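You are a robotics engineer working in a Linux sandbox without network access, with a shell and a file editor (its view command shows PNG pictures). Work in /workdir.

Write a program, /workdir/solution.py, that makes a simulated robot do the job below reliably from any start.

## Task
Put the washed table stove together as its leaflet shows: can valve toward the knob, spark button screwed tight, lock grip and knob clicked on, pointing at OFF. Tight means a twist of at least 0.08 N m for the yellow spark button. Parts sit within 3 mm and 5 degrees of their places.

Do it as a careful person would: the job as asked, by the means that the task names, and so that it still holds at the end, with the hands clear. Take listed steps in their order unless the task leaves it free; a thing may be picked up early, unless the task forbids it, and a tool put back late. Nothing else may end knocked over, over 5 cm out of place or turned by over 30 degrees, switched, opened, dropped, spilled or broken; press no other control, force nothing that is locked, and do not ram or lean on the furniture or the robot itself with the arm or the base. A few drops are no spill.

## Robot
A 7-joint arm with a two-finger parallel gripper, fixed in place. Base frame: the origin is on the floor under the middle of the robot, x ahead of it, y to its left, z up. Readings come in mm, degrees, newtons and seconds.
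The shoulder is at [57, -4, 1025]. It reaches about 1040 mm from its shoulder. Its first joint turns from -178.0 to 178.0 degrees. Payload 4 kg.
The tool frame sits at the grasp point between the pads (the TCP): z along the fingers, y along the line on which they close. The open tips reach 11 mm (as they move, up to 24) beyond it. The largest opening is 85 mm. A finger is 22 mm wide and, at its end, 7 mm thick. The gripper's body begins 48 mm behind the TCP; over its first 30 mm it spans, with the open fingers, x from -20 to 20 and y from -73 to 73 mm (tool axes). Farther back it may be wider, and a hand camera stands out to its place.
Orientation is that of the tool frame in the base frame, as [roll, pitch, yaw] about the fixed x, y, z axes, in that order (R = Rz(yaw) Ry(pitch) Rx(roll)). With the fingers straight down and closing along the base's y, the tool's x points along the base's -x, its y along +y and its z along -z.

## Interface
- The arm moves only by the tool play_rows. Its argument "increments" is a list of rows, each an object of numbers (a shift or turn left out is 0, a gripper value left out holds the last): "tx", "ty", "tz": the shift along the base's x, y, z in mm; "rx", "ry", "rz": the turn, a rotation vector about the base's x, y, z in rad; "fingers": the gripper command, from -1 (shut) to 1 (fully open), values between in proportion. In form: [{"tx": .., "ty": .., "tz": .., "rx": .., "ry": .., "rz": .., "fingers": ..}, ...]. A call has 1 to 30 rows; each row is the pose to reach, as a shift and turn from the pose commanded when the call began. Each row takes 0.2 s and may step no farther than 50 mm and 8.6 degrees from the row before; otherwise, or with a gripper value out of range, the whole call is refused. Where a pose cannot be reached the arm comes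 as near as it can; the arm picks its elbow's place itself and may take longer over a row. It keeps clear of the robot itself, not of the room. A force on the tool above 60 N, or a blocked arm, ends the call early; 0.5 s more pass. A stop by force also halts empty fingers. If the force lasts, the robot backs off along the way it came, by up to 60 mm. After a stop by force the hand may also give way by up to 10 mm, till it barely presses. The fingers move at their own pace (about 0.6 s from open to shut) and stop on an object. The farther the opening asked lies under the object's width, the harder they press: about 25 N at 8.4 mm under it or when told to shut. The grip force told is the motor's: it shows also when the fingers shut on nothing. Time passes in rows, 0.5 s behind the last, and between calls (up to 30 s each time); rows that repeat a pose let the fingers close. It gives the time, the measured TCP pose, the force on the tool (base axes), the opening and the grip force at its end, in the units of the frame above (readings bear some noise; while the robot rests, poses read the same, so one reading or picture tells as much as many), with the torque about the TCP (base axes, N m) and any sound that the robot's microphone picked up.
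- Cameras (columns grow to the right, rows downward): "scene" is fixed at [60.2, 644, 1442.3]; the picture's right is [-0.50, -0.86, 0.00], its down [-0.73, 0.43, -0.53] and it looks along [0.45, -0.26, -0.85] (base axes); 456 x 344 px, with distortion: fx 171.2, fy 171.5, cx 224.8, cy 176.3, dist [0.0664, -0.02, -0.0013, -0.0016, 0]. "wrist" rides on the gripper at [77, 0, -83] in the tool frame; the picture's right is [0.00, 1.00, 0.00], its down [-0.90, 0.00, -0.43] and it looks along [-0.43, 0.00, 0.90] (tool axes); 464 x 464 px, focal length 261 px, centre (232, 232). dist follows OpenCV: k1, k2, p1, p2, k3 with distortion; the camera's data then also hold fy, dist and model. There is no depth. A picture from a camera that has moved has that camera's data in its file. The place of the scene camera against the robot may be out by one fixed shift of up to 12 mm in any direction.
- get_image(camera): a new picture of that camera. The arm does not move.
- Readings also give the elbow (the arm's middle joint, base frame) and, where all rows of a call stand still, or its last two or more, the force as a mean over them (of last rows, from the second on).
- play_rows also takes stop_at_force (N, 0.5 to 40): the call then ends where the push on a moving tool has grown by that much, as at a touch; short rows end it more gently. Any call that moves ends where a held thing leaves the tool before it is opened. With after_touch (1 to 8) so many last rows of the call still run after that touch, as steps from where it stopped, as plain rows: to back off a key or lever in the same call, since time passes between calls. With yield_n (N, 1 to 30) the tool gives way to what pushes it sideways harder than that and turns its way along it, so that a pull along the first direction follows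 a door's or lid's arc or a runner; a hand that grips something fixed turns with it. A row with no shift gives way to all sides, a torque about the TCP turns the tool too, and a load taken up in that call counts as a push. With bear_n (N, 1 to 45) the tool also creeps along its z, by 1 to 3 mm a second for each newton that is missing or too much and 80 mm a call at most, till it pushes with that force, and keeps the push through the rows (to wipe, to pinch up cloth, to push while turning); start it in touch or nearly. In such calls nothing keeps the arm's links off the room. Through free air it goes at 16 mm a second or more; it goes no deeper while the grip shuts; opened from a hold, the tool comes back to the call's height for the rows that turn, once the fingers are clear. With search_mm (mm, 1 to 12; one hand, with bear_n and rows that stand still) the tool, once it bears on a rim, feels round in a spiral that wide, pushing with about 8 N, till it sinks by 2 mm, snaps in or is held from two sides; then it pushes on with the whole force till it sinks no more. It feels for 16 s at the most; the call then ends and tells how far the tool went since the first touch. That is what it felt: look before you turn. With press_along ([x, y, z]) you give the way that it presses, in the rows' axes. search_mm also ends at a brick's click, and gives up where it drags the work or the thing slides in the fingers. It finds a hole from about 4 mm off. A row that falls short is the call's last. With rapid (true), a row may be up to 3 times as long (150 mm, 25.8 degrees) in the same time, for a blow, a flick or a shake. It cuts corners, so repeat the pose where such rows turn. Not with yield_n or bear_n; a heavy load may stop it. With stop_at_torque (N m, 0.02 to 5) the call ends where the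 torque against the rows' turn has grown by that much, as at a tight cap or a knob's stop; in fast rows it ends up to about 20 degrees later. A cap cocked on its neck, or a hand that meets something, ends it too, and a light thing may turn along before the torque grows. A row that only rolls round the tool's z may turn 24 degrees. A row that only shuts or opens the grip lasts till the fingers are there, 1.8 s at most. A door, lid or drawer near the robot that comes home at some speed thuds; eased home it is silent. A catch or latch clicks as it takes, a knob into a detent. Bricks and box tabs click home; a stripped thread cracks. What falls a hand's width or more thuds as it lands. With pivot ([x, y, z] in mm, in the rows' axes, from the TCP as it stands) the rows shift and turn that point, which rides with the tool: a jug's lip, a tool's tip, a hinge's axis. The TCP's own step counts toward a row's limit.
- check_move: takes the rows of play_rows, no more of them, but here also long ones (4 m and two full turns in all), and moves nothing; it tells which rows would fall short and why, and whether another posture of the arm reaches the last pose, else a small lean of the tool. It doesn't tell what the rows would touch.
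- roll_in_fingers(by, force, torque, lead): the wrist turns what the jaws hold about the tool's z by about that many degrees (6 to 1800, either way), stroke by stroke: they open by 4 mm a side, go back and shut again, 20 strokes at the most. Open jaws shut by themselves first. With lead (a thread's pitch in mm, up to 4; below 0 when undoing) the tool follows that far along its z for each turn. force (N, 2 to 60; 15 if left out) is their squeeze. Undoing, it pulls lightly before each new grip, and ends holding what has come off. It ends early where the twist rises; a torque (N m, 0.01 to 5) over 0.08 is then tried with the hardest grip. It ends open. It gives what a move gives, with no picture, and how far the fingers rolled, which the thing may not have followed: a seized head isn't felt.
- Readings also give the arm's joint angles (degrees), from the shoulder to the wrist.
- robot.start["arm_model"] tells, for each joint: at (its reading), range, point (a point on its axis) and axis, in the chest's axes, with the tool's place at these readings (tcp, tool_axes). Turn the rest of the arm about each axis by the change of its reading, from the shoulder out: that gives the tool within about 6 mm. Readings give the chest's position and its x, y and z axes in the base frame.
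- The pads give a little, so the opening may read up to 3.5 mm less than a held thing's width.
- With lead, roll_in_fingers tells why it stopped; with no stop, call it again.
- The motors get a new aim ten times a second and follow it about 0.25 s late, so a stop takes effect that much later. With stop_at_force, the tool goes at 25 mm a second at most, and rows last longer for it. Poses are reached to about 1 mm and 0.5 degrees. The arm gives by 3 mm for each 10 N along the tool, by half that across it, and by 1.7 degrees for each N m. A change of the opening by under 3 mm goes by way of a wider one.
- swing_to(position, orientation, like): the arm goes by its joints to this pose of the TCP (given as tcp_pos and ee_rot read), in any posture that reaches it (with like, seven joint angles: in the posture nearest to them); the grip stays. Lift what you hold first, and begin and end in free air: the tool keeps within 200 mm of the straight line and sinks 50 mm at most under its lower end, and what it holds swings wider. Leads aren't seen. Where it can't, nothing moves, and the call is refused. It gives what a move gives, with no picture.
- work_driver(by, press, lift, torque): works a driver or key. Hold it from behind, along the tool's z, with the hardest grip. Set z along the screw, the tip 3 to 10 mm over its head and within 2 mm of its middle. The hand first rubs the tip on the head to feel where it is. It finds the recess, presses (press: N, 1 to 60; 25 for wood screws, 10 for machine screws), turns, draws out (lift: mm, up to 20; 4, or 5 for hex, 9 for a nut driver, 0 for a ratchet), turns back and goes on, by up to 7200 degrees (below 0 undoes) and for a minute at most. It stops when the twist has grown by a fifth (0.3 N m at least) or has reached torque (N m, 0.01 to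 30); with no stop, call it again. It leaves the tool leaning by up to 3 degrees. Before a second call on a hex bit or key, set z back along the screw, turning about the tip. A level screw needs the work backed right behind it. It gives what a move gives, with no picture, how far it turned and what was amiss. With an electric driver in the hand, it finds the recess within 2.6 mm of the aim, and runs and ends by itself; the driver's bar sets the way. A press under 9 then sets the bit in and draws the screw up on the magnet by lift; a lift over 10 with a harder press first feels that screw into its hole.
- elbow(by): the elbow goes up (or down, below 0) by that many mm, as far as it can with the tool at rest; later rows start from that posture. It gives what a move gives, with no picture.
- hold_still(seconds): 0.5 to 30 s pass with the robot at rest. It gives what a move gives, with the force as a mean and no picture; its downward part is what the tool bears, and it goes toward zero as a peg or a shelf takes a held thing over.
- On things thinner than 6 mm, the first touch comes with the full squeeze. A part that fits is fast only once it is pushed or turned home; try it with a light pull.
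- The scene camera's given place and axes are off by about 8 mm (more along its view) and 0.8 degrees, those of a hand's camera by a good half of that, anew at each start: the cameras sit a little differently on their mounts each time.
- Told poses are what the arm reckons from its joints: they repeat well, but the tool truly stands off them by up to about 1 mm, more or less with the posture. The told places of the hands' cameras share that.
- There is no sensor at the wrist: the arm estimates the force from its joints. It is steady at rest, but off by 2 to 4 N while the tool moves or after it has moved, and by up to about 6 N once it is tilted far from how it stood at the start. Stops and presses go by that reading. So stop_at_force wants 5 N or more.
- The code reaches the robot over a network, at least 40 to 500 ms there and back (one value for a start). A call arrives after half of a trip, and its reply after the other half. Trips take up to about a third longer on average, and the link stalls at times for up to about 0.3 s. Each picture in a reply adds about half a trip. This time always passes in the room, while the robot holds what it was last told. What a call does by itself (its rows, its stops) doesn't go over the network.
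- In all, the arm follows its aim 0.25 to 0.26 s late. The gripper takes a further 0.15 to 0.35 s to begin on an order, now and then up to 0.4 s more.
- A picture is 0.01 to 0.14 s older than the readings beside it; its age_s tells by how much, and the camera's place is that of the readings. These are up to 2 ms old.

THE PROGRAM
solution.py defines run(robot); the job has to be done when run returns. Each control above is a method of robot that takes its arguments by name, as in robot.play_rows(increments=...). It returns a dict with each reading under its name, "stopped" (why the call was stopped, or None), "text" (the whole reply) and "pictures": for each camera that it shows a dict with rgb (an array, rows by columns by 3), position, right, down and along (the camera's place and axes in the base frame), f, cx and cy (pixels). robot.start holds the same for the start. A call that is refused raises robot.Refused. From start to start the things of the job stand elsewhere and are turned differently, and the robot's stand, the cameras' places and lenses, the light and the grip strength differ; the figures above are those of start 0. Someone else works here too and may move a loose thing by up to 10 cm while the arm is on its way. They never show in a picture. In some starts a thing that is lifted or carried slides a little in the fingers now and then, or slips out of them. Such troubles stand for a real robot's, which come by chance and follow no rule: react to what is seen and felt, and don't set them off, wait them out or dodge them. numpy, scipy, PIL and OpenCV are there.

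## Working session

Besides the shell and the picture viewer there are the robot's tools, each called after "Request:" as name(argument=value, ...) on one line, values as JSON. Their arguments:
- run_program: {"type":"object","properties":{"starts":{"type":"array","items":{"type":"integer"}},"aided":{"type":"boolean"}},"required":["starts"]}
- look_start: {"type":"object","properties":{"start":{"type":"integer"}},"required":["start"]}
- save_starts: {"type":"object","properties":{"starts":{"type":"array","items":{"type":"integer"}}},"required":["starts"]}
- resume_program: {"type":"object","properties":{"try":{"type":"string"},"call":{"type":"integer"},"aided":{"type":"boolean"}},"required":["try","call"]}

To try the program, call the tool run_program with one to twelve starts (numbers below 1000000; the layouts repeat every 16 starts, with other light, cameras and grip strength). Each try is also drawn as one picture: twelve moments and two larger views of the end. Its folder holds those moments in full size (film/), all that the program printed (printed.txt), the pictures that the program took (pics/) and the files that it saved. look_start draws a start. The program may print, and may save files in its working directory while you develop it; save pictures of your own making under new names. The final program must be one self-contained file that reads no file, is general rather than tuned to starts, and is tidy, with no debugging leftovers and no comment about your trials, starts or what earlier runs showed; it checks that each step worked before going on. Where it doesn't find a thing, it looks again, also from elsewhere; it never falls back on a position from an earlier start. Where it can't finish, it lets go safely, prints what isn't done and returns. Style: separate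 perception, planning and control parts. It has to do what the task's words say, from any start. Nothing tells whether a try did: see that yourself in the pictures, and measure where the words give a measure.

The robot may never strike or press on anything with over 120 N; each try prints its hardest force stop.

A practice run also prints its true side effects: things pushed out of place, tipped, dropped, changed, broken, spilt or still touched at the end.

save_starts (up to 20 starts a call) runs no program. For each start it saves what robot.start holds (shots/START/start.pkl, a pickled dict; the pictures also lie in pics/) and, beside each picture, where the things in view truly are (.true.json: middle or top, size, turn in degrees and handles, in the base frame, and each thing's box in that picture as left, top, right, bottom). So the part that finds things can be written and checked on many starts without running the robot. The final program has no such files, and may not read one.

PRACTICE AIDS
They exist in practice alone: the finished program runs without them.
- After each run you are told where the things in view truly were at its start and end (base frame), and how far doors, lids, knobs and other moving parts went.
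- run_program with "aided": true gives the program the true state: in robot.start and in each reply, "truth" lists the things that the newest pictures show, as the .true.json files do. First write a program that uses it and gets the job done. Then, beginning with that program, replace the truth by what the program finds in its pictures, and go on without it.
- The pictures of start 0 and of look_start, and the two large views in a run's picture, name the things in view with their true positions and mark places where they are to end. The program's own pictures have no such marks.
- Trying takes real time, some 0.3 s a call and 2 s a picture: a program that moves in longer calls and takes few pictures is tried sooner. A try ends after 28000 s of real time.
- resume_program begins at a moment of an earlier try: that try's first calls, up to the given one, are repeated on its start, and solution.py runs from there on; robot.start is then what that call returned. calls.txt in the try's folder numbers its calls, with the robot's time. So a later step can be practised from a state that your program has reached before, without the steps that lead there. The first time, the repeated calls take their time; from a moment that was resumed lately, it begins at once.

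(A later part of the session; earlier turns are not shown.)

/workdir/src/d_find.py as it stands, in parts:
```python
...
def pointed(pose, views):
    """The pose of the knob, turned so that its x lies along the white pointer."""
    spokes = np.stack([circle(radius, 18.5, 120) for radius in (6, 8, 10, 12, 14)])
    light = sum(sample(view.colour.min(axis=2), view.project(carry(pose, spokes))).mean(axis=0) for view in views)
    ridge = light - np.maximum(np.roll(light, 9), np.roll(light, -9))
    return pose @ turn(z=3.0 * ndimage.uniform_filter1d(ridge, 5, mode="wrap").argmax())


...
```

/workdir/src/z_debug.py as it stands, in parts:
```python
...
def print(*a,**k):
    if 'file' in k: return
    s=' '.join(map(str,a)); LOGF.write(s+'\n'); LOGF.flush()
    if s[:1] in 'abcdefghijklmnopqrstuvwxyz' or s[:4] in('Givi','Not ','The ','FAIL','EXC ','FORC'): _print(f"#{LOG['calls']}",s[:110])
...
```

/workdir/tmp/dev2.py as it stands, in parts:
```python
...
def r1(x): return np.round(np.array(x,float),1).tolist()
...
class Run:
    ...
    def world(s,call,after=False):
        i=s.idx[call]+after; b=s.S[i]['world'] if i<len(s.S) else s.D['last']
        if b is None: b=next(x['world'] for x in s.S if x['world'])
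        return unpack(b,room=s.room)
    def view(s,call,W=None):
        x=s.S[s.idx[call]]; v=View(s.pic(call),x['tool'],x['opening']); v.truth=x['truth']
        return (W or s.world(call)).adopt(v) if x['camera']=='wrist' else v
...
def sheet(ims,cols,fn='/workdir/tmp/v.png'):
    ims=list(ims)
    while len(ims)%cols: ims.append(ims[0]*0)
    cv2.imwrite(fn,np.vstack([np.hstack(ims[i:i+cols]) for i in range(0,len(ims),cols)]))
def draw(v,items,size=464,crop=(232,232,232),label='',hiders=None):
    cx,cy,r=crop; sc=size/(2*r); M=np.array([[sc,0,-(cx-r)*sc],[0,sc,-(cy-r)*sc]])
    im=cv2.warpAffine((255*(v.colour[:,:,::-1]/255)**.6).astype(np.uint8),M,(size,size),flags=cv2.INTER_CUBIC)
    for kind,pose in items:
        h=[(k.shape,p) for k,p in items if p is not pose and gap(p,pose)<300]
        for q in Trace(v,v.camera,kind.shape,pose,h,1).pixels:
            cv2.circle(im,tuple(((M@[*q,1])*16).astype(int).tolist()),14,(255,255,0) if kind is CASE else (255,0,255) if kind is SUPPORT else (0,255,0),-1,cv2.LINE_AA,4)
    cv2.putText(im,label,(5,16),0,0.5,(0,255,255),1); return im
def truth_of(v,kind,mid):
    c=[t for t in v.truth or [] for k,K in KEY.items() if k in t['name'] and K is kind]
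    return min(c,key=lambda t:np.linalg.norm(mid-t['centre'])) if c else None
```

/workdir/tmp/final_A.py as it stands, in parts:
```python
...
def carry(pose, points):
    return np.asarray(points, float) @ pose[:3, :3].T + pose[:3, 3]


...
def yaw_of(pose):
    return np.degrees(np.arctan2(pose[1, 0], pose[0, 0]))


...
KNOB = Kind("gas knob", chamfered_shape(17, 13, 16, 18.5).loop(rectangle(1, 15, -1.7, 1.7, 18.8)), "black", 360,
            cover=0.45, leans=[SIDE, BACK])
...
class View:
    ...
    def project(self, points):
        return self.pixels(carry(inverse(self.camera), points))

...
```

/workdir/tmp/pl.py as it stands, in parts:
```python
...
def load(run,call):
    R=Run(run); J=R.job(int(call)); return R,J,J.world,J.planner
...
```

```bash
cd /workdir; cat src/d_find.py
```

```text
class Chart:
    """What several pictures agree on in level layers over a rectangle of the table: edges and colours."""
    CELL, LAYER = 3.0, 3.0

    def __init__(self, views, frame, half_x, half_y):
        self.views, self.layers = views, {}
        self.size = np.array([int(2 * half_x / self.CELL), int(2 * half_y / self.CELL)])
        self.corner = frame @ shift(-half_x, -half_y)

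    def warp(self, view, image, level, fineness, border=cv2.BORDER_CONSTANT):
        """The image of a view, laid on a layer with so many samples along a cell."""
        seen, step = inverse(view.camera) @ self.corner @ shift(z=level * self.LAYER), self.CELL / fineness
        seen = seen @ shift((step - self.CELL) / 2, (step - self.CELL) / 2)
        lens = np.array([[view.focal, 0, view.centre[0]], [0, view.focal, view.centre[1]], [0, 0, 1]])
        return cv2.warpPerspective(image, lens @ (seen[:3, [0, 1, 3]] * [step, step, 1]), tuple(self.size * fineness),
                                   flags=cv2.INTER_LINEAR | cv2.WARP_INVERSE_MAP, borderMode=border)

    def weights(self, level):
        """How much each view counts in each cell: the more, the finer it shows the cell."""
        if ("weights", level) not in self.layers:
            columns, rows = np.meshgrid(*(np.arange(count, dtype=np.float32) * self.CELL for count in self.size))
            weights = []
            for view in self.views:
                seen = (inverse(view.camera) @ self.corner @ shift(z=level * self.LAYER)).astype(np.float32)
                x, y, z = inverse(seen)[:3, 3].astype(np.float32)
                ahead = seen[2, 0] * columns + seen[2, 1] * rows + seen[2, 3] > 30
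                steepness = z * z / ((columns - x) ** 2 + (rows - y) ** 2 + z * z)
                weights.append(self.warp(view, view.open_area(), level, 1) * ahead * steepness ** 1.5)
            total = sum(weights) + 0.15
            self.layers["weights", level] = [weight / total for weight in weights]
        return self.layers["weights", level]

    def edges(self, level):
        """The strength of edges times the cosine and the sine of twice the angle of their normals."""
        if ("edges", level) not in self.layers:
            total = np.zeros((2, *self.size[::-1]), np.float32)
            for view, weight in zip(self.views, self.weights(level // 4 * 4 + 2)):
                rows, columns = np.flatnonzero(weight.any(axis=1)), np.flatnonzero(weight.any(axis=0))
                if not len(rows):
                    continue
                rows, columns = slice(rows[0], rows[-1] + 1), slice(columns[0], columns[-1] + 1)
                image = self.warp(view, view.colour, level, 2, cv2.BORDER_REPLICATE)
                image = image[2 * rows.start:2 * rows.stop, 2 * columns.start:2 * columns.stop]
                dx, dy = (cv2.Sobel(image, -1, 1 - k, k, scale=1 / 8) for k in (0, 1))
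                xx, yy, xy = (cv2.transform(a * b, np.full((1, 3), 1 / 3)) for a, b in ((dx, dx), (dy, dy), (dx, dy)))
                strength = xx + yy + 5.0 ** 2
                for layer, part in zip(total, (xx - yy, 2 * xy)):
                    small = cv2.resize(part / strength, weight[rows, columns].shape[::-1], interpolation=cv2.INTER_AREA)
                    layer[rows, columns] += small * weight[rows, columns]
            self.layers["edges", level] = total
        return self.layers["edges", level]

    def tint(self, name, level):
        if (name, level) not in self.layers:
            self.layers[name, level] = sum(self.warp(view, view.tint(name), level, 1) * weight
                                           for view, weight in zip(self.views, self.weights(level // 4 * 4 + 2)))
        return self.layers[name, level]

    def gather(self, terms):
        """For each cell the sum of weight times layer at so far from the cell, over (layer, offset, weight)."""
        total = np.zeros(self.size[::-1], np.float32)
        width, height = self.size
        for layer, (x, y), weight in terms:
            x, y = int(round(x / self.CELL)), int(round(y / self.CELL))
            if abs(x) < width and abs(y) < height:
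                part = total[max(-y, 0):height - max(y, 0), max(-x, 0):width - max(x, 0)]
                shifted = layer[max(y, 0):height + min(y, 0), max(x, 0):width + min(x, 0)]
                cv2.scaleAdd(shifted, float(weight), part, part)
        return total

    @staticmethod
    def template(kind, rest):
        """Edge points of a resting thing, their directions and how well they show from above."""
        eyes = carry(inverse(rest), np.r_[circle(170, 350, 6), [[0, 0, 350]]])
        points, tangents = kind.shape.edges_from(eyes[-1])
        shown = np.mean([~kind.shape.hides(eye, points) for eye in eyes], axis=0)
        points, tangents = carry(rest, points), tangents @ rest[:3, :3].T
        chosen = some(np.flatnonzero((shown > 0.3) & (np.abs(tangents[:, 2]) < 0.85)), 150)
        directions = np.arctan2(tangents[chosen, 1], tangents[chosen, 0])
        alike = np.cos(directions[:, None] - directions) ** 8 @ shown[chosen]
        weights = shown[chosen] / alike
        return points[chosen], directions, weights / weights.sum()

    def search(self, kind, rest, count):
        """The likeliest places of a kind of thing in this rest, as (score, pose)."""
        points, directions, weights = self.template(kind, rest)
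        marks = carry(rest, kind.marks[:12])
        period = kind.period if tilt_of(rest) < 1 else 360
        steps = max(1, int(np.radians(period) * np.linalg.norm(points[:, :2], axis=1).max() / 4))
        best, best_yaw = np.zeros((2, *self.size[::-1]), np.float32)
        for yaw in np.arange(steps) * period / steps:
            terms = []
            for point, direction, weight in zip(carry(turn(z=yaw), points), directions + np.radians(yaw), weights):
                cosine, sine = self.edges(int(round(point[2] / self.LAYER)))
                terms += [(cosine, point[:2], -weight * np.cos(2 * direction)),
                          (sine, point[:2], -weight * np.sin(2 * direction))]
            colour = self.gather((self.tint(kind.tint, int(z / self.LAYER) // 2 * 2 + 1), (x, y), 1 / len(marks))
                                 for x, y, z in carry(turn(z=yaw), marks))
            score = self.gather(terms) * np.minimum(colour / kind.cover, 1)
            best_yaw[score > best], best = yaw, np.maximum(best, score)
        rows, columns = np.nonzero((best == ndimage.maximum_filter(best, 5)) & (best > 0.02))
        order = np.argsort(-best[rows, columns])[:count]
        return [(best[y, x], self.corner @ flat(x * self.CELL, y * self.CELL, 0, best_yaw[y, x]) @ rest)
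                for y, x in zip(rows[order], columns[order])]


class Volume:
    """What pictures show of new edges and of a kind's colour, in each cell of a box that stands on the table."""
    BINS = 8

    def __init__(self, kind, views, known, foot, span, height):
        self.kind, self.views, self.cell = kind, views, np.clip(kind.radius / 12, 2.5, 6.0)
        self.margin = int(kind.radius / self.cell) + 2
        self.counts = (np.array([height, 2 * span, 2 * span]) / self.cell).astype(int) + 2 * self.margin
        self.corner, self.middle = foot - [span, span, 0] - self.margin * self.cell, foot + [0, 0, height / 2]
        self.strides = np.array([1, self.counts[2], self.counts[2] * self.counts[1]])
        cells = np.moveaxis(np.indices(self.counts, np.float32)[::-1], 0, -1).reshape(-1, self.counts[2], 3)
        self.edges, colour = [], 0
        for view in views:
            pixels = view.project(cells * self.cell + self.corner).astype(np.float32)
            slack = int(round(0.9 * self.cell * view.focal / np.linalg.norm(view.camera[:3, 3] - self.middle)))
            self.edges.append([cv2.remap(image, pixels, None, cv2.INTER_NEAREST).ravel()
                               for image in self.new_edges(view, known, slack)])
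            colour += cv2.remap(view.tint(kind.tint) * view.open_area(), pixels, None, cv2.INTER_NEAREST).ravel()
        self.colour = np.uint8(2 * colour + 0.5)

    def bins(self, directions):
        return np.rint(np.arctan2(directions[..., 1], directions[..., 0]) / np.pi * self.BINS).astype(int) % self.BINS

    def new_edges(self, view, known, slack):
        """For each direction, from 0 to 4, how clear an edge that no known thing accounts for is near each pixel."""
        smooth = cv2.GaussianBlur(np.sqrt(view.colour + 10), (0, 0), 0.8)
        dx, dy = (cv2.Sobel(smooth, -1, 1 - k, k, scale=1 / 8) for k in (0, 1))
        xx, yy, xy = (cv2.blur((a * b).mean(axis=2), (3, 3)) for a, b in ((dx, dx), (dy, dy), (dx, dy)))
        old = np.zeros((self.BINS, *xx.shape), np.uint8)
        for shape, pose in known:
            trace = Trace(view, view.camera, shape, pose, [other for other in known if other[1] is not pose], 1)
            lengths = 0.6 * shape.spacing / np.linalg.norm(trace.pixel_steps[:, :1], axis=2)
            along = trace.normals[:, ::-1] * [1, -1] * lengths
            for pixel, step, k in zip(trace.pixels, along, self.bins(along)):
                cv2.line(old[k], *(np.rint(pixel + side * step).astype(int).tolist() for side in (-1, 1)), 1, 3)
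        round_ = cv2.getStructuringElement(cv2.MORPH_ELLIPSE, (2 * slack + 1,) * 2)
        for k in range(self.BINS):
            angle = 2 * np.pi * k / self.BINS
            agreement = ((yy - xx) * np.cos(angle) - 2 * xy * np.sin(angle)) / (xx + yy + 0.12 ** 2)
            fresh = view.open_area() * (1 - 0.7 * (old[k] | old[k - 1] | old[(k + 1) % self.BINS]))
            yield np.uint8(4 * cv2.dilate(np.float32(ramp(agreement, 0.25, 0.85) * fresh), round_) + 0.5)

    def terms(self, pose):
        """Pairs of a volume and of the point of a thing at this pose that should find something in it."""
        shape, terms = self.kind.shape, [(self.colour, mark) for mark in carry(pose, self.kind.marks[:8])]
        for view, edges in zip(self.views, self.edges):
            eye = carry(inverse(pose), view.camera[:3, 3])
            points, tangents = (some(array, 110) for array in shape.edges_from(eye))
            shown = ~shape.hides(eye, points)
            points, ends = (carry(pose, some(array[shown], 40)) for array in (points, points + tangents))
            bins = self.bins(view.project(ends) - view.project(points))
            terms += [(edges[k], point) for k, point in zip(bins, points)]
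        return terms

    def search(self, attitude):
        """The likeliest place of the thing in this orientation, as (score, pose)."""
        pose = shift(*self.middle) @ attitude @ shift(*-self.kind.middle)
        lowest = self.margin + int((self.middle[2] - carry(pose, self.kind.corners)[:, 2].min()) / self.cell)
        levels = max(self.counts[0] - self.margin - lowest - 1, 1)
        total, terms = np.zeros(levels * self.strides[2], np.uint16), self.terms(pose)
        cells = np.rint((np.array([point for _, point in terms]) - self.middle) / self.cell).astype(int)
        starts = (cells + (self.margin, self.margin, lowest)) @ self.strides
        parts = [volume[start:start + len(total)] for (volume, _), start in zip(terms, starts)]
        for k in range(0, len(parts), 30):
            total += functools.reduce(operator.iadd, parts[k + 1:k + 30], parts[k].copy())
        total = total.reshape(levels, *self.counts[1:])[:, :-2 * self.margin, :-2 * self.margin]
        z, y, x = np.unravel_index(total.argmax(), total.shape)
        place = self.corner + self.cell * np.array([x + self.margin, y + self.margin, z + lowest])
        return total[z, y, x] / (4 * len(terms)), shift(*(place - self.middle)) @ pose


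TABLE_GUESS = 740.0
DENIED, FAINT, SHOWN, CLEAR = 0.32, 0.42, 0.45, 0.65
SNUG, ASKEW = (0.5, 0.5, 0.15, 0.3, 0.3, 1), (2, 2, 2, 3, 3, 3)


class Likeness(namedtuple("Likeness", "edges colour")):
    @property
    def strict(self):
        return self.edges * self.colour

    @property
    def mild(self):
        """The measure for a thing that is expected there: a near lamp or a shadow may take its colour."""
        return self.edges * (0.7 + 0.3 * self.colour)


def likeness(kind, pose, views, hiders, counts):
    """From 0 to 1, how well the edges in the views bear out a thing at this pose, and how well its colour does."""
    marks, colours = carry(pose, kind.marks), []
    for view in views:
        pixels = view.project(marks)
        shown = view.inside(pixels) & (sample(view.open_area(), pixels[None])[0] > 0.9)
        for shape, place in hiders:
            shown &= ~shape.hides(carry(inverse(place), view.camera[:3, 3]), carry(inverse(place), marks))
        colours.extend(sample(view.tint(kind.tint), pixels[None])[0][shown])
    edges = counts[:, 1].sum() / (counts[:, 0].sum() + 10)
    return Likeness(edges, min(1.0, (np.sum(colours) / kind.cover + 1) / (len(colours) + 1)))


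def settle(kind, pose, views, hiders, reach, spread=(4, 4, 0, 0, 0, 6)):
    """Fits a thing near this pose, its middle shifted and turned by about spread; returns its pose and its likeness."""
    spread, middle = np.array(spread, float), shift(*carry(pose, kind.middle))
    if not kind.period and tilt_of(pose) < 10:
        spread[5] = 0

    def moved(numbers):
        return middle @ twist(numbers) @ inverse(middle) @ pose

    numbers, counts = fit_edges([(view, kind.shape, hiders + view.load) for view in views],
                                lambda numbers: [(view.camera, moved(numbers)) for view in views], spread, reach)
    return moved(numbers), likeness(kind, moved(numbers), views, hiders, counts)


def pointed(pose, views):
    """The pose of the knob, turned so that its x lies along the white pointer."""
    spokes = np.stack([circle(radius, 18.5, 120) for radius in (6, 8, 10, 12, 14)])
    light = sum(sample(view.colour.min(axis=2), view.project(carry(pose, spokes))).mean(axis=0) for view in views)
    ridge = light - np.maximum(np.roll(light, 9), np.roll(light, -9))
    return pose @ turn(z=3.0 * ndimage.uniform_filter1d(ridge, 5, mode="wrap").argmax())


def misturned(kind, pose, views):
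    return kind is KNOB and tilt_of(pose) < 50 and angle_between(pose, pointed(pose, views)) > 20


def best_views(views, point, count):
    """The views that show this point largest."""
    showing = []
    for view in views:
        pixel = view.project(point)
        if view.inside(pixel, 8) and view.open_area()[int(pixel[1]), int(pixel[0])]:
            showing.append((np.linalg.norm(view.camera[:3, 3] - point), len(showing), view))
    return [view for _, _, view in sorted(showing)[:count]]


def reddest_place(view):
    """The place on the table over which the view shows the most red within the size of the stove, or None."""
    chart = Chart([view], shift(z=TABLE_GUESS + DECK), 1100, 1100)
    red = cv2.blur(chart.tint("red", 0), (60, 60))
    row, column = np.unravel_index(red.argmax(), red.shape)
    return carry(chart.corner, [column * chart.CELL, row * chart.CELL, -DECK]) if red.max() > 0.12 else None
< truncated lines 251-347 >
...als[:, 1] ** 2
        like = telling @ (strength * np.exp(-(offsets / 1.5) ** 2)) / (telling.sum() + 3)
        return like - 0.015 * np.hypot(min(numbers[2], numbers[2] / 4), 1.4 * np.sqrt(abs(numbers[4]))), moved(numbers)

    def follow(self, view, hiders):
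        like, held = max((self.fit(pose, view, hiders, 0, self.CREEP) for pose in (self.held, self.gripped)),
                         key=lambda fit: fit[0])
        starts = [(6, 0, 0), (25, 0, 0)] + [(4, *start) for start in itertools.product((0, 4, 8), range(-8, 9, 4))]
        if like < 0.45:
            starts += [(4, *start) for start in itertools.product(range(0, 21, 4), range(-30, 31, 6))]
        far_like, far = max((self.fit(self.held, view, hiders, reach, self.SLIDE, slide, swing)
                             for reach, slide, swing in starts), key=lambda fit: fit[0])
        if far_like > max(like + 0.12, 0.3):
            self.held = far
        elif like > 0.25:
            self.held = held


class World:
    """Where the stove and the parts are, and what else stands on the table."""
    SLICE, SPAN = 45.0, 140.0

    def __init__(self, mount, case):
        self.mount, self.case, self.things = mount, Thing(CASE, case), []
        self.table, self.load, self.phantoms = case[2, 3], None, []
        self.corner, self.room, self.ground = np.eye(4), None, None

    def adopt(self, view):
        view.camera = view.told @ self.mount
        view.load = [(self.load.thing.kind.shape, view.tool @ self.load.held)] if self.load else []
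        return view

    def all_but(self, *things):
        things += (self.load.thing,) if self.load else ()
        return [thing for thing in [self.case] + self.things if thing not in things and not thing.lost]

    def riders(self, thing):
        return [other for other in self.things if other.seat] if thing is self.case else []

    def near(self, point, distance, *without):
        return [thing for thing in self.all_but(*without)
                if np.linalg.norm((thing.middle - point)[:2]) < thing.kind.radius + distance]

    def hiders(self, point, *without):
        return [(thing.kind.shape, thing.pose) for thing in self.near(point, 170, *without)]

    def on_stove(self, thing):
        return (np.abs(carry(inverse(self.case.pose), thing.middle)) <= np.abs(CASE.corners).max(axis=0))[:2].all()

    def on_table(self, x, y, yaw=0.0):
        return flat(x, y, self.table, yaw)

    def place(self, thing, pose):
        """Notes the new pose of a thing; what is fitted to the case goes with the case."""
        for rider in self.riders(thing):
            rider.pose = pose @ inverse(thing.pose) @ rider.pose
        thing.pose = pose

    def taken(self, kind, pose, *without):
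        """Whether another thing is already where this one would be."""
        inner = carry(pose, kind.filling)
        return any((shape.distance(carry(inverse(place), inner)) < 1.0).mean() > 0.15
                   for shape, place in self.hiders(carry(pose, kind.middle), *without))

    def candidates(self, kind, chart, rests, count, *without):
        """Places where the chart and its views bear out this kind of thing, as (merit, pose)."""
        found = sorted((pair for rest in rests for pair in chart.search(kind, rest, count)), key=lambda pair: -pair[0])
        for score, pose in found[:2 * count]:
            views = best_views(chart.views, carry(pose, kind.middle), 4)
            if score > 0.12 and views and not self.taken(kind, pose, *without):
                hiders = self.hiders(pose[:3, 3], *without)
                if kind is KNOB and tilt_of(pose) < 10:
                    pose = pointed(settle(kind, pose, views, hiders, 3)[0], views)
                pose, like = max((settle(kind, pose @ turn(z=yaw), views, hiders, 3)
                                  for yaw in ((0, 180) if kind is SUPPORT else (0,))), key=lambda fit: fit[1].strict)
                if like.strict > FAINT and score * like.strict > kind.merit:
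                    yield score * like.strict, pose

    def missing(self):
        return [kind for kind, count in LOOSE.items() if sum(thing.kind is kind for thing in self.things) < count]

    def take_stock(self, views):
        """Finds the things that are still missing, the clearest first."""
        chart = Chart(views, self.case.pose @ shift(50, -50), 640, 360)
        found = [(merit, kind, pose) for kind in self.missing()
                 for merit, pose in self.candidates(kind, chart, kind.usual_rests, LOOSE[kind] + 3)]
        for _, kind, pose in sorted(found, key=lambda entry: -entry[0]):
            if kind in self.missing() and not self.taken(kind, pose):
                self.things.append(Thing(kind, pose))

    def shown(self, thing, view, step=(0, 0, 0)):
        """How many edge points of a thing the view should show, or would after this step of the hand."""
        back = shift(*np.negative(step))
        hiders = [(shape, back @ pose) for shape, pose in self.hiders(thing.middle, thing)] + view.load
        return len(Trace(view, view.camera, thing.kind.shape, back @ thing.pose, hiders, 1).points)

    def in_sight(self, thing, views):
        """Whether the views should show enough of a thing to tell if it is there."""
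        enough = min(0.12 * len(thing.kind.shape.points), 100)
        return sum(self.shown(thing, view) for view in views) > enough * len(views)

    def refit(self, thing, views, reach=8, spread=(4, 4, 0, 0, 0, 4), trust=1.0):
        """Follows a thing that is about where it was; returns how well the views show it there."""
        pose, like = settle(thing.kind, thing.pose, views, self.hiders(thing.middle, thing), reach, spread)
        if misturned(thing.kind, pose, views):
            return 0.0
        if like.mild >= SHOWN:
            self.place(thing, blend(thing.pose, pose, trust))
        return like.mild

    def follow_case(self, views):
        """Whether the views show the stove just where it was, or else, and much better, near there."""
        stayed, moved = (settle(CASE, self.case.pose, views, self.hiders(self.case.middle, self.case), *how)
                         for how in ((0, (0.3, 0.3, 0, 0, 0, 0.1)), (8, (2, 2, 0, 0, 0, 0.5))))
        pose, like = moved if moved[1].edges > stayed[1].edges + 0.15 else stayed
        if like.mild >= FAINT:
            self.place(self.case, pose)
        return like.mild >= FAINT

    def seen_through(self, thing, pose, views):
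        """Whether the views show the edges that a thing at this pose would hide."""
        hiders, on_edge = self.hiders(carry(pose, thing.kind.middle), thing), []
        for view, (shape, place) in itertools.product(views, hiders):
            trace = Trace(view, view.camera, shape, place, [other for other in hiders if other[1] is not place], 3.5)
            offsets, strength = trace.peaks(np.zeros(len(trace.points)), 0.8)
            back = inverse(pose)
            hidden = thing.kind.shape.hides(carry(back, view.camera[:3, 3]), carry(back @ place, trace.points), -1.0)
            on_edge.extend((strength * (np.abs(offsets) < trace.slack))[hidden])
        return np.sum(on_edge) > 0.42 * (len(on_edge) + 5)

    def sits(self, thing, seat, views):
        """Whether the views show a thing in its seat, rather than nowhere or askew."""
        hiders = self.hiders(seat[:3, 3], thing)
        snug, askew = (settle(thing.kind, seat, views, hiders, 6, spread) for spread in (SNUG, ASKEW))
        pose, like = askew if askew[1].edges > snug[1].edges + 0.1 else snug
        if (like.mild < SHOWN or not thing.kind.fits(pose, seat) or misturned(thing.kind, pose, views)
                or like.edges < 0.7 and self.seen_through(thing, pose, views)):
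            return False
        thing.pose = pose
        return True

    def recover_case(self, views):
        """Searches for the stove round where it was; returns whether it is found."""
        chart = Chart(views, self.on_table(*self.case.middle[:2]), 130 + CASE.radius, 130 + CASE.radius)
        found = list(self.candidates(CASE, chart, CASE.rests, 4, self.case, *self.riders(self.case)))
        if found:
            self.place(self.case, max(found, key=lambda pair: pair[0])[1])
        return bool(found)

    def rested(self, kind, pose):
        """The pose laid exactly into a rest on the table that it is near, or None."""
        for rest in kind.rests:
            error, middle = pose @ inverse(rest), carry(rest, kind.middle)
            x, y, z = carry(pose, kind.middle)
            if tilt_of(error) < 3 + 200 / kind.radius and abs(z - self.table - middle[2]) < 3.5:
                return self.on_table(x, y, yaw_of(error)) @ shift(*-middle[:2]) @ rest
        return None

    def doubt(self, thing, pose):
        """How unlikely it is that a thing lies so: afloat, in something, upside down, or where none was felt."""
        kind, middle = thing.kind, carry(pose, thing.kind.middle)
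        height = carry(pose, kind.corners)[:, 2].min() - self.table
        afloat = min(height, apart(kind.shape, kind.skin, pose, self.all_but(thing)))
        inside = self.taken(kind, pose, thing) + max(0, -0.07 * (height + 1.2)) + 0.2 * (self.room_for([middle]) < 5)
        missed = sum(np.linalg.norm(middle - phantom) < 15 for phantom in self.phantoms)
        return np.clip(0.04 * (afloat - 2.5), 0, 0.3) + inside + 0.04 * (tilt_of(pose) > 130) + 0.1 * missed

    def examine(self, thing, pose, views):
        """Fits a thing freely near a rough pose; returns how well the views bear it out, and its pose."""
        kind, hiders = thing.kind, self.hiders(carry(pose, thing.kind.middle), thing)
        for reach in (6, 3):
            pose, like = settle(kind, pose, views, hiders, reach, (4, 4, 4) + (200 / kind.radius,) * 3)
        if kind is RING and tilt_of(pose) > 90:
            pose = pose @ shift(*2 * kind.middle) @ turn(x=180)
        if kind.round and tilt_of(pose) > 1:
            pose = pose @ turn(z=np.degrees(np.arctan2(-pose[2, 1], -pose[2, 0])))
        if (rested := self.rested(kind, pose)) is not None:
            rested, rested_like = settle(kind, rested, views, hiders, 3)
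            if rested_like.edges > like.edges - 0.06:
                return rested_like.strict + 0.06 - self.doubt(thing, rested), rested
        return like.strict - self.doubt(thing, pose), pose

    def recover(self, thing, views, point, seats):
        """Searches round a point for a thing that may lie in any way, or in a seat; returns how clearly it shows."""
        def empty_seat(like, pose):
            return (FAINT < like < 0.75 and any(kind.astray(pose, seat)[0] < 10 for seat in seats)
                    and self.seen_through(thing, pose, views))

        kind, near = thing.kind, self.near(point, self.SPAN + 60, thing)
        height = max([carry(other.pose, other.kind.corners)[:, 2].max() - self.table for other in near] + [0])
        volume = Volume(kind, views, [(other.kind.shape, other.pose) for other in near], np.r_[point[:2], self.table],
                        self.SPAN, min(height, 100) + kind.radius + 10)
        step, tried = np.degrees(2.4 * volume.cell / kind.radius), []
        fits = [(0.0, thing.pose), self.examine(thing, thing.pose, views)]
        for seat in seats:
            pose, like = settle(kind, seat, views, self.hiders(seat[:3, 3], thing), 3, SNUG)
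            fits.append((like.strict + (0.08 if gap(thing.pose, seat) < 10 else -0.08), pose))
        for least, most in ((0, 20), (20, 50)):
            found = sorted(map(volume.search, kind.attitudes(step, least, most)), key=lambda pair: -pair[0])
            fresh = (pose for score, pose in found[:300] if score > 0.8 * found[0][0]
                     and all(max(np.divide(kind.astray(pose, other), (8, 16))) > 1 for other in tried)
                     and not self.taken(kind, pose, thing))
            for pose in itertools.islice(fresh, 12):
                tried.append(pose)
                fits.append(self.examine(thing, pose, views))
            fits += [self.examine(thing, pose, views) for _, pose in heapq.nlargest(2, fits, key=lambda fit: fit[0])]
            like, pose = next(fit for fit in sorted(fits, key=lambda fit: -fit[0]) if not empty_seat(*fit))
            if like > CLEAR:
                break
        thing.lost = like <= FAINT
        if not thing.lost:
            thing.pose = pointed(pose, views) if kind is KNOB and tilt_of(pose) < 50 else pose
        return like

    def map_obstacles(self, views):
        """Marks, slice by slice above the table, what no view shows as bare table or as a known thing."""
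        chart = Chart(views, self.case.pose @ shift(50, -50), 700, 450)
        bare = [view.bare() for view in views]
        known = [np.maximum(mask, cv2.dilate(np.float32(np.max([view.silhouette(thing.kind.shape, thing.pose)
                 for thing in self.all_but()], axis=0)), np.ones((15, 15)))) for view, mask in zip(views, bare)]

        def share(masks, height):
            level = int(height / chart.LAYER)
            weights = chart.weights(level)
            seen = sum(weights)
            return sum(chart.warp(view, mask, level, 1) * weight
                       for view, mask, weight in zip(views, masks, weights)) / (seen + 1e-6), seen > 0.2

        labels = ndimage.label(ndimage.binary_opening(share(known, 0)[0] > 0.5, iterations=3))[0]
        large = np.flatnonzero(np.bincount(labels.ravel())[1:] * chart.CELL ** 2 > 250 ** 2) + 1
        filled = np.zeros(labels.shape, np.uint8)
        if len(large):
            cv2.fillConvexPoly(filled, cv2.convexHull(np.argwhere(np.isin(labels, large))[:, ::-1].astype(np.int32)), 1)
        filled, slices = filled > 0, []
        for height in self.SLICE * np.arange(1, 4):
            free, seen = share(known, height)
            filled = filled & (free < 0.25) & (seen | bool(slices))
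            solid = ndimage.binary_opening(ndimage.binary_closing(filled, iterations=2), iterations=4)
            solid[0, 0] = True
            slices.append((ndimage.distance_transform_edt(~solid) - ndimage.distance_transform_edt(solid)) * chart.CELL)
        self.corner, self.room = chart.corner, np.array(slices)
        self.ground = ConvexHull(np.concatenate([carry(thing.pose, thing.kind.corners)[:, :2]
                                                 for thing in self.all_but()])).equations

    def over_table(self, point, margin):
        """Whether a point is, by this margin, within the outline of where the things first stood."""
        return (self.ground @ [*point[:2], 1]).max() < -margin

    def room_for(self, points):
        """How far the points keep from the obstacles; below zero if they reach into one."""
        x, y, z = carry(inverse(self.corner), points).T
        index = np.array([z / self.SLICE - 1, y / Chart.CELL, x / Chart.CELL]).astype(int)
        index = np.clip(index, 0, np.array(self.room.shape)[:, None] - 1)
        return np.maximum(self.room[tuple(index)], z - 200).min()
```

```bash
cd /workdir; cat tmp/dev2.py; ls runs/026_start97/pics | tail -20; ls runs | tail -40
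```

```text
import pickle,sys,os,glob,json
for f in sorted(glob.glob('/workdir/src/[a-x]_*.py'))+['/workdir/src/y_pack.txt']: exec(open(f).read())
np.set_printoptions(precision=2,suppress=True,linewidth=200)
def r1(x): return np.round(np.array(x,float),1).tolist()
def r2(x): return np.round(np.array(x,float),2).tolist()
class Run:
    def __init__(s,name):
        s.dir=glob.glob(f'/workdir/runs/{name}*')[0]; s.D=pickle.load(open(s.dir+'/shots.pkl','rb')); s.S=s.D['shots']
        s.files=sorted((f for f in glob.glob(s.dir+'/pics/*.png') if not os.path.basename(f).startswith('000')),key=lambda f:int(os.path.basename(f).split('_')[0]))
        s.idx={x['call']:i for i,x in enumerate(s.S)}; s.room=None if s.D['room'] is None or s.D['room'] is False else s.D['room'].astype(float)
        s.calls=list(s.idx)
    def pic(s,call):
        f=s.files[s.idx[call]]; d=json.load(open(f[:-4]+'.json')); d['rgb']=cv2.imread(f)[:,:,::-1].copy()
        assert np.abs(np.array(d['position'])-s.S[s.idx[call]]['told'][:3,3]).max()<0.3
        return d
    def world(s,call,after=False):
        i=s.idx[call]+after; b=s.S[i]['world'] if i<len(s.S) else s.D['last']
        if b is None: b=next(x['world'] for x in s.S if x['world'])
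        return unpack(b,room=s.room)
    def view(s,call,W=None):
        x=s.S[s.idx[call]]; v=View(s.pic(call),x['tool'],x['opening']); v.truth=x['truth']
        return (W or s.world(call)).adopt(v) if x['camera']=='wrist' else v
    def job(s,call):
        return unpack(s.D['states'][max(k for k in s.D['states'] if k<=call)],room=s.room)
def sheet(ims,cols,fn='/workdir/tmp/v.png'):
    ims=list(ims)
    while len(ims)%cols: ims.append(ims[0]*0)
    cv2.imwrite(fn,np.vstack([np.hstack(ims[i:i+cols]) for i in range(0,len(ims),cols)]))
def draw(v,items,size=464,crop=(232,232,232),label='',hiders=None):
    cx,cy,r=crop; sc=size/(2*r); M=np.array([[sc,0,-(cx-r)*sc],[0,sc,-(cy-r)*sc]])
    im=cv2.warpAffine((255*(v.colour[:,:,::-1]/255)**.6).astype(np.uint8),M,(size,size),flags=cv2.INTER_CUBIC)
    for kind,pose in items:
        h=[(k.shape,p) for k,p in items if p is not pose and gap(p,pose)<300]
        for q in Trace(v,v.camera,kind.shape,pose,h,1).pixels:
            cv2.circle(im,tuple(((M@[*q,1])*16).astype(int).tolist()),14,(255,255,0) if kind is CASE else (255,0,255) if kind is SUPPORT else (0,255,0),-1,cv2.LINE_AA,4)
    cv2.putText(im,label,(5,16),0,0.5,(0,255,255),1); return im
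def truth_of(v,kind,mid):
    c=[t for t in v.truth or [] for k,K in KEY.items() if k in t['name'] and K is kind]
    return min(c,key=lambda t:np.linalg.norm(mid-t['centre'])) if c else None
518_wrist.json
518_wrist.png
523_wrist.json
523_wrist.png
527_wrist.json
527_wrist.png
529_wrist.json
529_wrist.png
532_wrist.json
532_wrist.png
535_wrist.json
535_wrist.png
540_wrist.json
540_wrist.png
542_wrist.json
542_wrist.png
544_wrist.json
544_wrist.png
547_wrist.json
547_wrist.png
021_start64
021_start65
021_start66
021_start67
021_start68
021_start69
021_start70
021_start71
022_start72
022_start73
022_start74
022_start75
022_start76
022_start77
022_start78
022_start79
022_start80
022_start81
023_start82
023_start83
023_start84
023_start85
023_start86
023_start87
023_start88
023_start89
023_start90
023_start91
024_start100
024_start101
024_start92
024_start93
024_start94
024_start95
024_start96
024_start97
024_start98
024_start99
025_start101
026_start97
```

```bash
cd /workdir/tmp; cat > k1.py <<'E'
from dev2 import *
R=Run(sys.argv[1]); print(len(R.files),len(R.S),R.calls[-20:])
R.files=R.files[-len(R.S):]
ims=[]
for c in map(int,sys.argv[2].split(',')):
    W=R.world(c,after=True); v=R.view(c,W)
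    t=next(t for t in W.things if t.kind is KNOB)
    pose=v.tool@W.load.held if W.load else t.pose
    px=v.project(carry(pose,KNOB.middle)); r=int(30*v.focal/np.linalg.norm(v.camera[:3,3]-pose[:3,3]))
    tr=truth_of(v,KNOB,pose[:3,3])
    print(c,'yaw',r1(yaw_of(pose)),'pointed',r1(yaw_of(pointed(pose,[v]))),'case',r1(yaw_of(W.case.pose)), tr and {k:tr[k] for k in tr if 'turn' in k or 'yaw' in k})
    ims.append(draw(v,[],240,(int(px[0]),int(px[1]),r),str(c)))
    ims.append(draw(v,[(KNOB,pose)],240,(int(px[0]),int(px[1]),r),str(c)))
sheet(ims,6)
E
OMP_NUM_THREADS=1 timeout 200 python k1.py 026_start97 458,460,463,465,467,471,475,480,483,488,490,492
```

```text
18 17 [442, 444, 448, 458, 460, 463, 465, 467, 471, 475, 477, 480, 483, 488, 490, 492, 495]
458 yaw -126.2 pointed -87.1 case -43.8 {'yaw': -141.0}
460 yaw -126.2 pointed 81.8 case -43.8 {'yaw': -141.0}
463 yaw 129.7 pointed 129.7 case -43.8 {'yaw': -141.0}
465 yaw 129.2 pointed 129.2 case -43.8 {'yaw': -141.0}
467 yaw 130.3 pointed 133.3 case -43.8 {'yaw': -141.0}
471 yaw 130.4 pointed 133.4 case -43.8 {'yaw': -141.0}
475 yaw -133.5 pointed -142.5 case -43.7 {'yaw': -60.0}
480 yaw -133.7 pointed -139.7 case -43.7 {'yaw': -60.0}
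483 yaw -133.7 pointed -145.7 case -43.7 {'yaw': -60.0}
488 yaw -133.7 pointed -148.7 case -43.7 {'yaw': -60.0}
490 yaw -133.7 pointed -139.7 case -43.7 {'yaw': -60.0}
492 yaw -133.7 pointed -145.7 case -43.7 {'yaw': -60.0}
```

View /workdir/tmp/v.png

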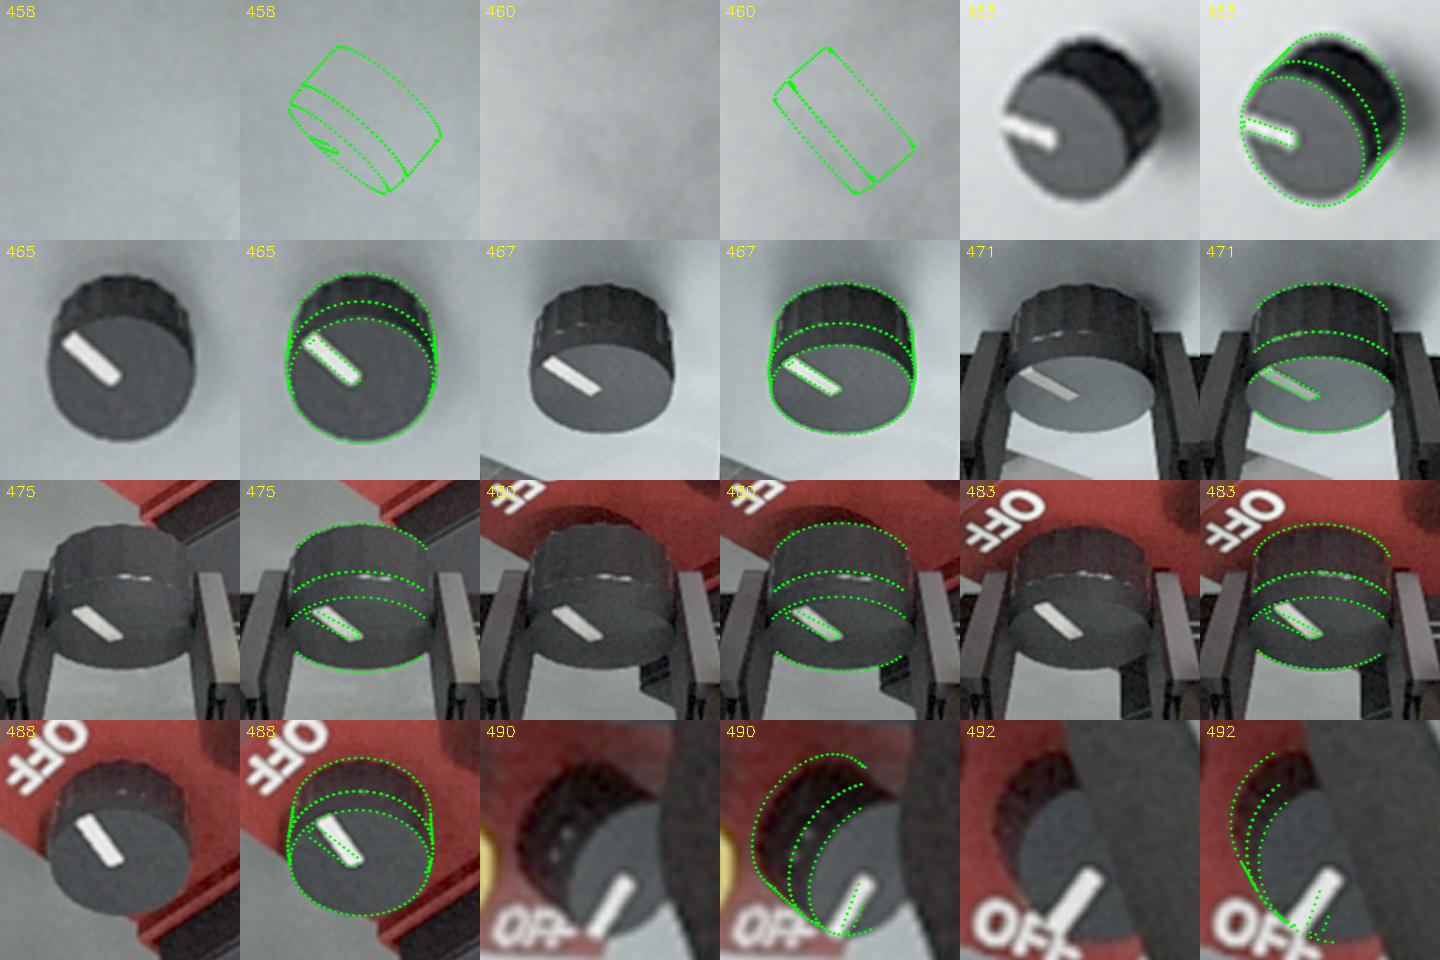

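```bash
cd /workdir; sed -n 250,350p src/d_find.py
```

```text
    return carry(chart.corner, [column * chart.CELL, row * chart.CELL, -DECK]) if red.max() > 0.12 else None


def find_case(view, near):
    """The pose of the stove's case in one view, on a table of only roughly known height, or None."""
    chart = Chart([view], shift(*near), 270, 270)
    found = [pair for level in range(-30, 31, 15) for pair in chart.search(CASE, shift(z=level), 1)]
    for _, rough in sorted(found, key=lambda pair: -pair[0])[:3]:
        fits = [settle(CASE, rough @ flat(0, 0, z, yaw), [view], [], 6, (6, 6, 10, 0.6, 0.6, 2))
                for z in (-7, 0, 7) for yaw in (-1, 0, 1)]
        pose, like = max(fits, key=lambda fit: fit[1].strict)
        if like.strict > 0.55:
            return pose
    return None


def calibrate(views, case):
    """The camera's true place against its told one and the pose of the case, or None if the views disagree."""
    spread = [15, 15, 15, 0, 0, 2, 4, 4, 8, 0.6, 0.6, 0.6] + [0.3] * 3 * len(views)
    numbers, case = np.zeros(len(spread)), flat(*case[:3, 3], yaw_of(case))
    for count in range(1, len(views) + 1):
        def place(numbers):
            mount, pose = twist(numbers[6:12]), case @ twist(numbers[:6])
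            return [(shift(*numbers[12 + 3 * k:15 + 3 * k]) @ view.told @ mount, pose)
                    for k, view in enumerate(views[:count])]

        sights = [(view, CASE.shape, []) for view in views[:count]]
        for reach in (18, 4):
            numbers, counts = fit_edges(sights, place, spread, reach, numbers)
    if (counts[:, 1] < FAINT * counts[:, 0]).any():
        return None
    return twist(numbers[6:12]), case @ twist(numbers[:6])


def reconcile(views):
    """The told place of the camera on the tool, and the fixed shift by which the tool's readings stand off it."""
    terms = np.concatenate([np.c_[view.tool[:3, :3], np.eye(3)] for view in views] + [0.5 * np.eye(6)[3:]])
    ways = np.concatenate([view.told[:3, 3] - view.tool[:3, 3] for view in views] + [np.zeros(3)])
    numbers = np.linalg.lstsq(terms, ways, rcond=None)[0]
    camera, turns = shift(*numbers[:3]), [view.tool[:3, :3].T @ view.told[:3, :3] for view in views]
    camera[:3, :3] = Rotation.from_matrix(turns).mean().as_matrix()
    return camera, shift(*numbers[3:])


class Thing:
    """A thing on the table. home is where it was first seen, and seat the place that it is fitted into.

    fast is whether the hand has brought it home, with the click or the twist that it may need.
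    """

    def __init__(self, kind, pose, lost=False):
        self.kind, self.pose, self.lost = kind, pose, lost
        self.home, self.seat, self.fast, self.doubted = None if lost else pose, None, False, False

    @property
    def middle(self):
        return carry(self.pose, self.kind.middle)


def apart(shape, points, pose, things):
    """How far a shape, with these points on it, keeps from the things."""
    least, placed = 50.0, carry(pose, points)
    for thing in things:
        near = placed[np.linalg.norm(placed - thing.middle, axis=1) < thing.kind.radius + least]
        if len(near):
            least = min(least, thing.kind.shape.distance(carry(inverse(thing.pose), near)).min(),
                        shape.distance(carry(inverse(pose) @ thing.pose, thing.kind.shape.points)).min())
    return least


class Load:
    """A thing in the hand: its pose in the tool frame, followed from the picture taken as it was gripped."""
    CREEP, SLIDE = (0.1, 0.03, 0.1, 0.05, 0.2, 0.05, 0.4), (0.6, 0.3, 4, 0.5, 4, 0.5, 0.4)

    def __init__(self, thing, touch, view):
        self.thing, self.touch = thing, touch
        self.held = self.gripped = inverse(view.tool) @ thing.pose
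        self.imprint = Trace(view, view.camera, thing.kind.shape, thing.pose, [], 3.5).imprint()
        self.half_width = np.abs(carry(self.held, thing.kind.corners)[:, 1]).max()

    def fit(self, held, view, hiders, reach, spread, slide=0, swing=0):
        """Fits a slide (z is down) and a swing about the pads; returns how well the view bears it out, and the pose.

        The last number widens the thing: a bright background eats into its outline, which would pass for distance.
        """
        pivot = shift(*self.touch) @ turn(y=np.degrees(np.arctan2(-view.tool[2, 0], -view.tool[2, 2])))

        def moved(numbers):
            return pivot @ twist(numbers[:6]) @ inverse(pivot) @ held

        def shown(numbers):
            return view.tool @ np.diag([1, 1 + numbers[6] / self.half_width, 1, 1]) @ moved(numbers)

        numbers = fit_edges([(view, self.imprint, hiders)], lambda numbers: [(view.camera, shown(numbers))],
                            spread, reach, np.array([0, 0, slide, 0, swing, 0, 0], float))[0]
        trace = Trace(view, view.camera, self.imprint, shown(numbers), hiders, 3.5)
        offsets, strength = trace.peaks(np.zeros(len(trace.points)), 1.0)
        telling = 0.1 + trace.normals[:, 1] ** 2
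        like = telling @ (strength * np.exp(-(offsets / 1.5) ** 2)) / (telling.sum() + 3)
        return like - 0.015 * np.hypot(min(numbers[2], numbers[2] / 4), 1.4 * np.sqrt(abs(numbers[4]))), moved(numbers)
```

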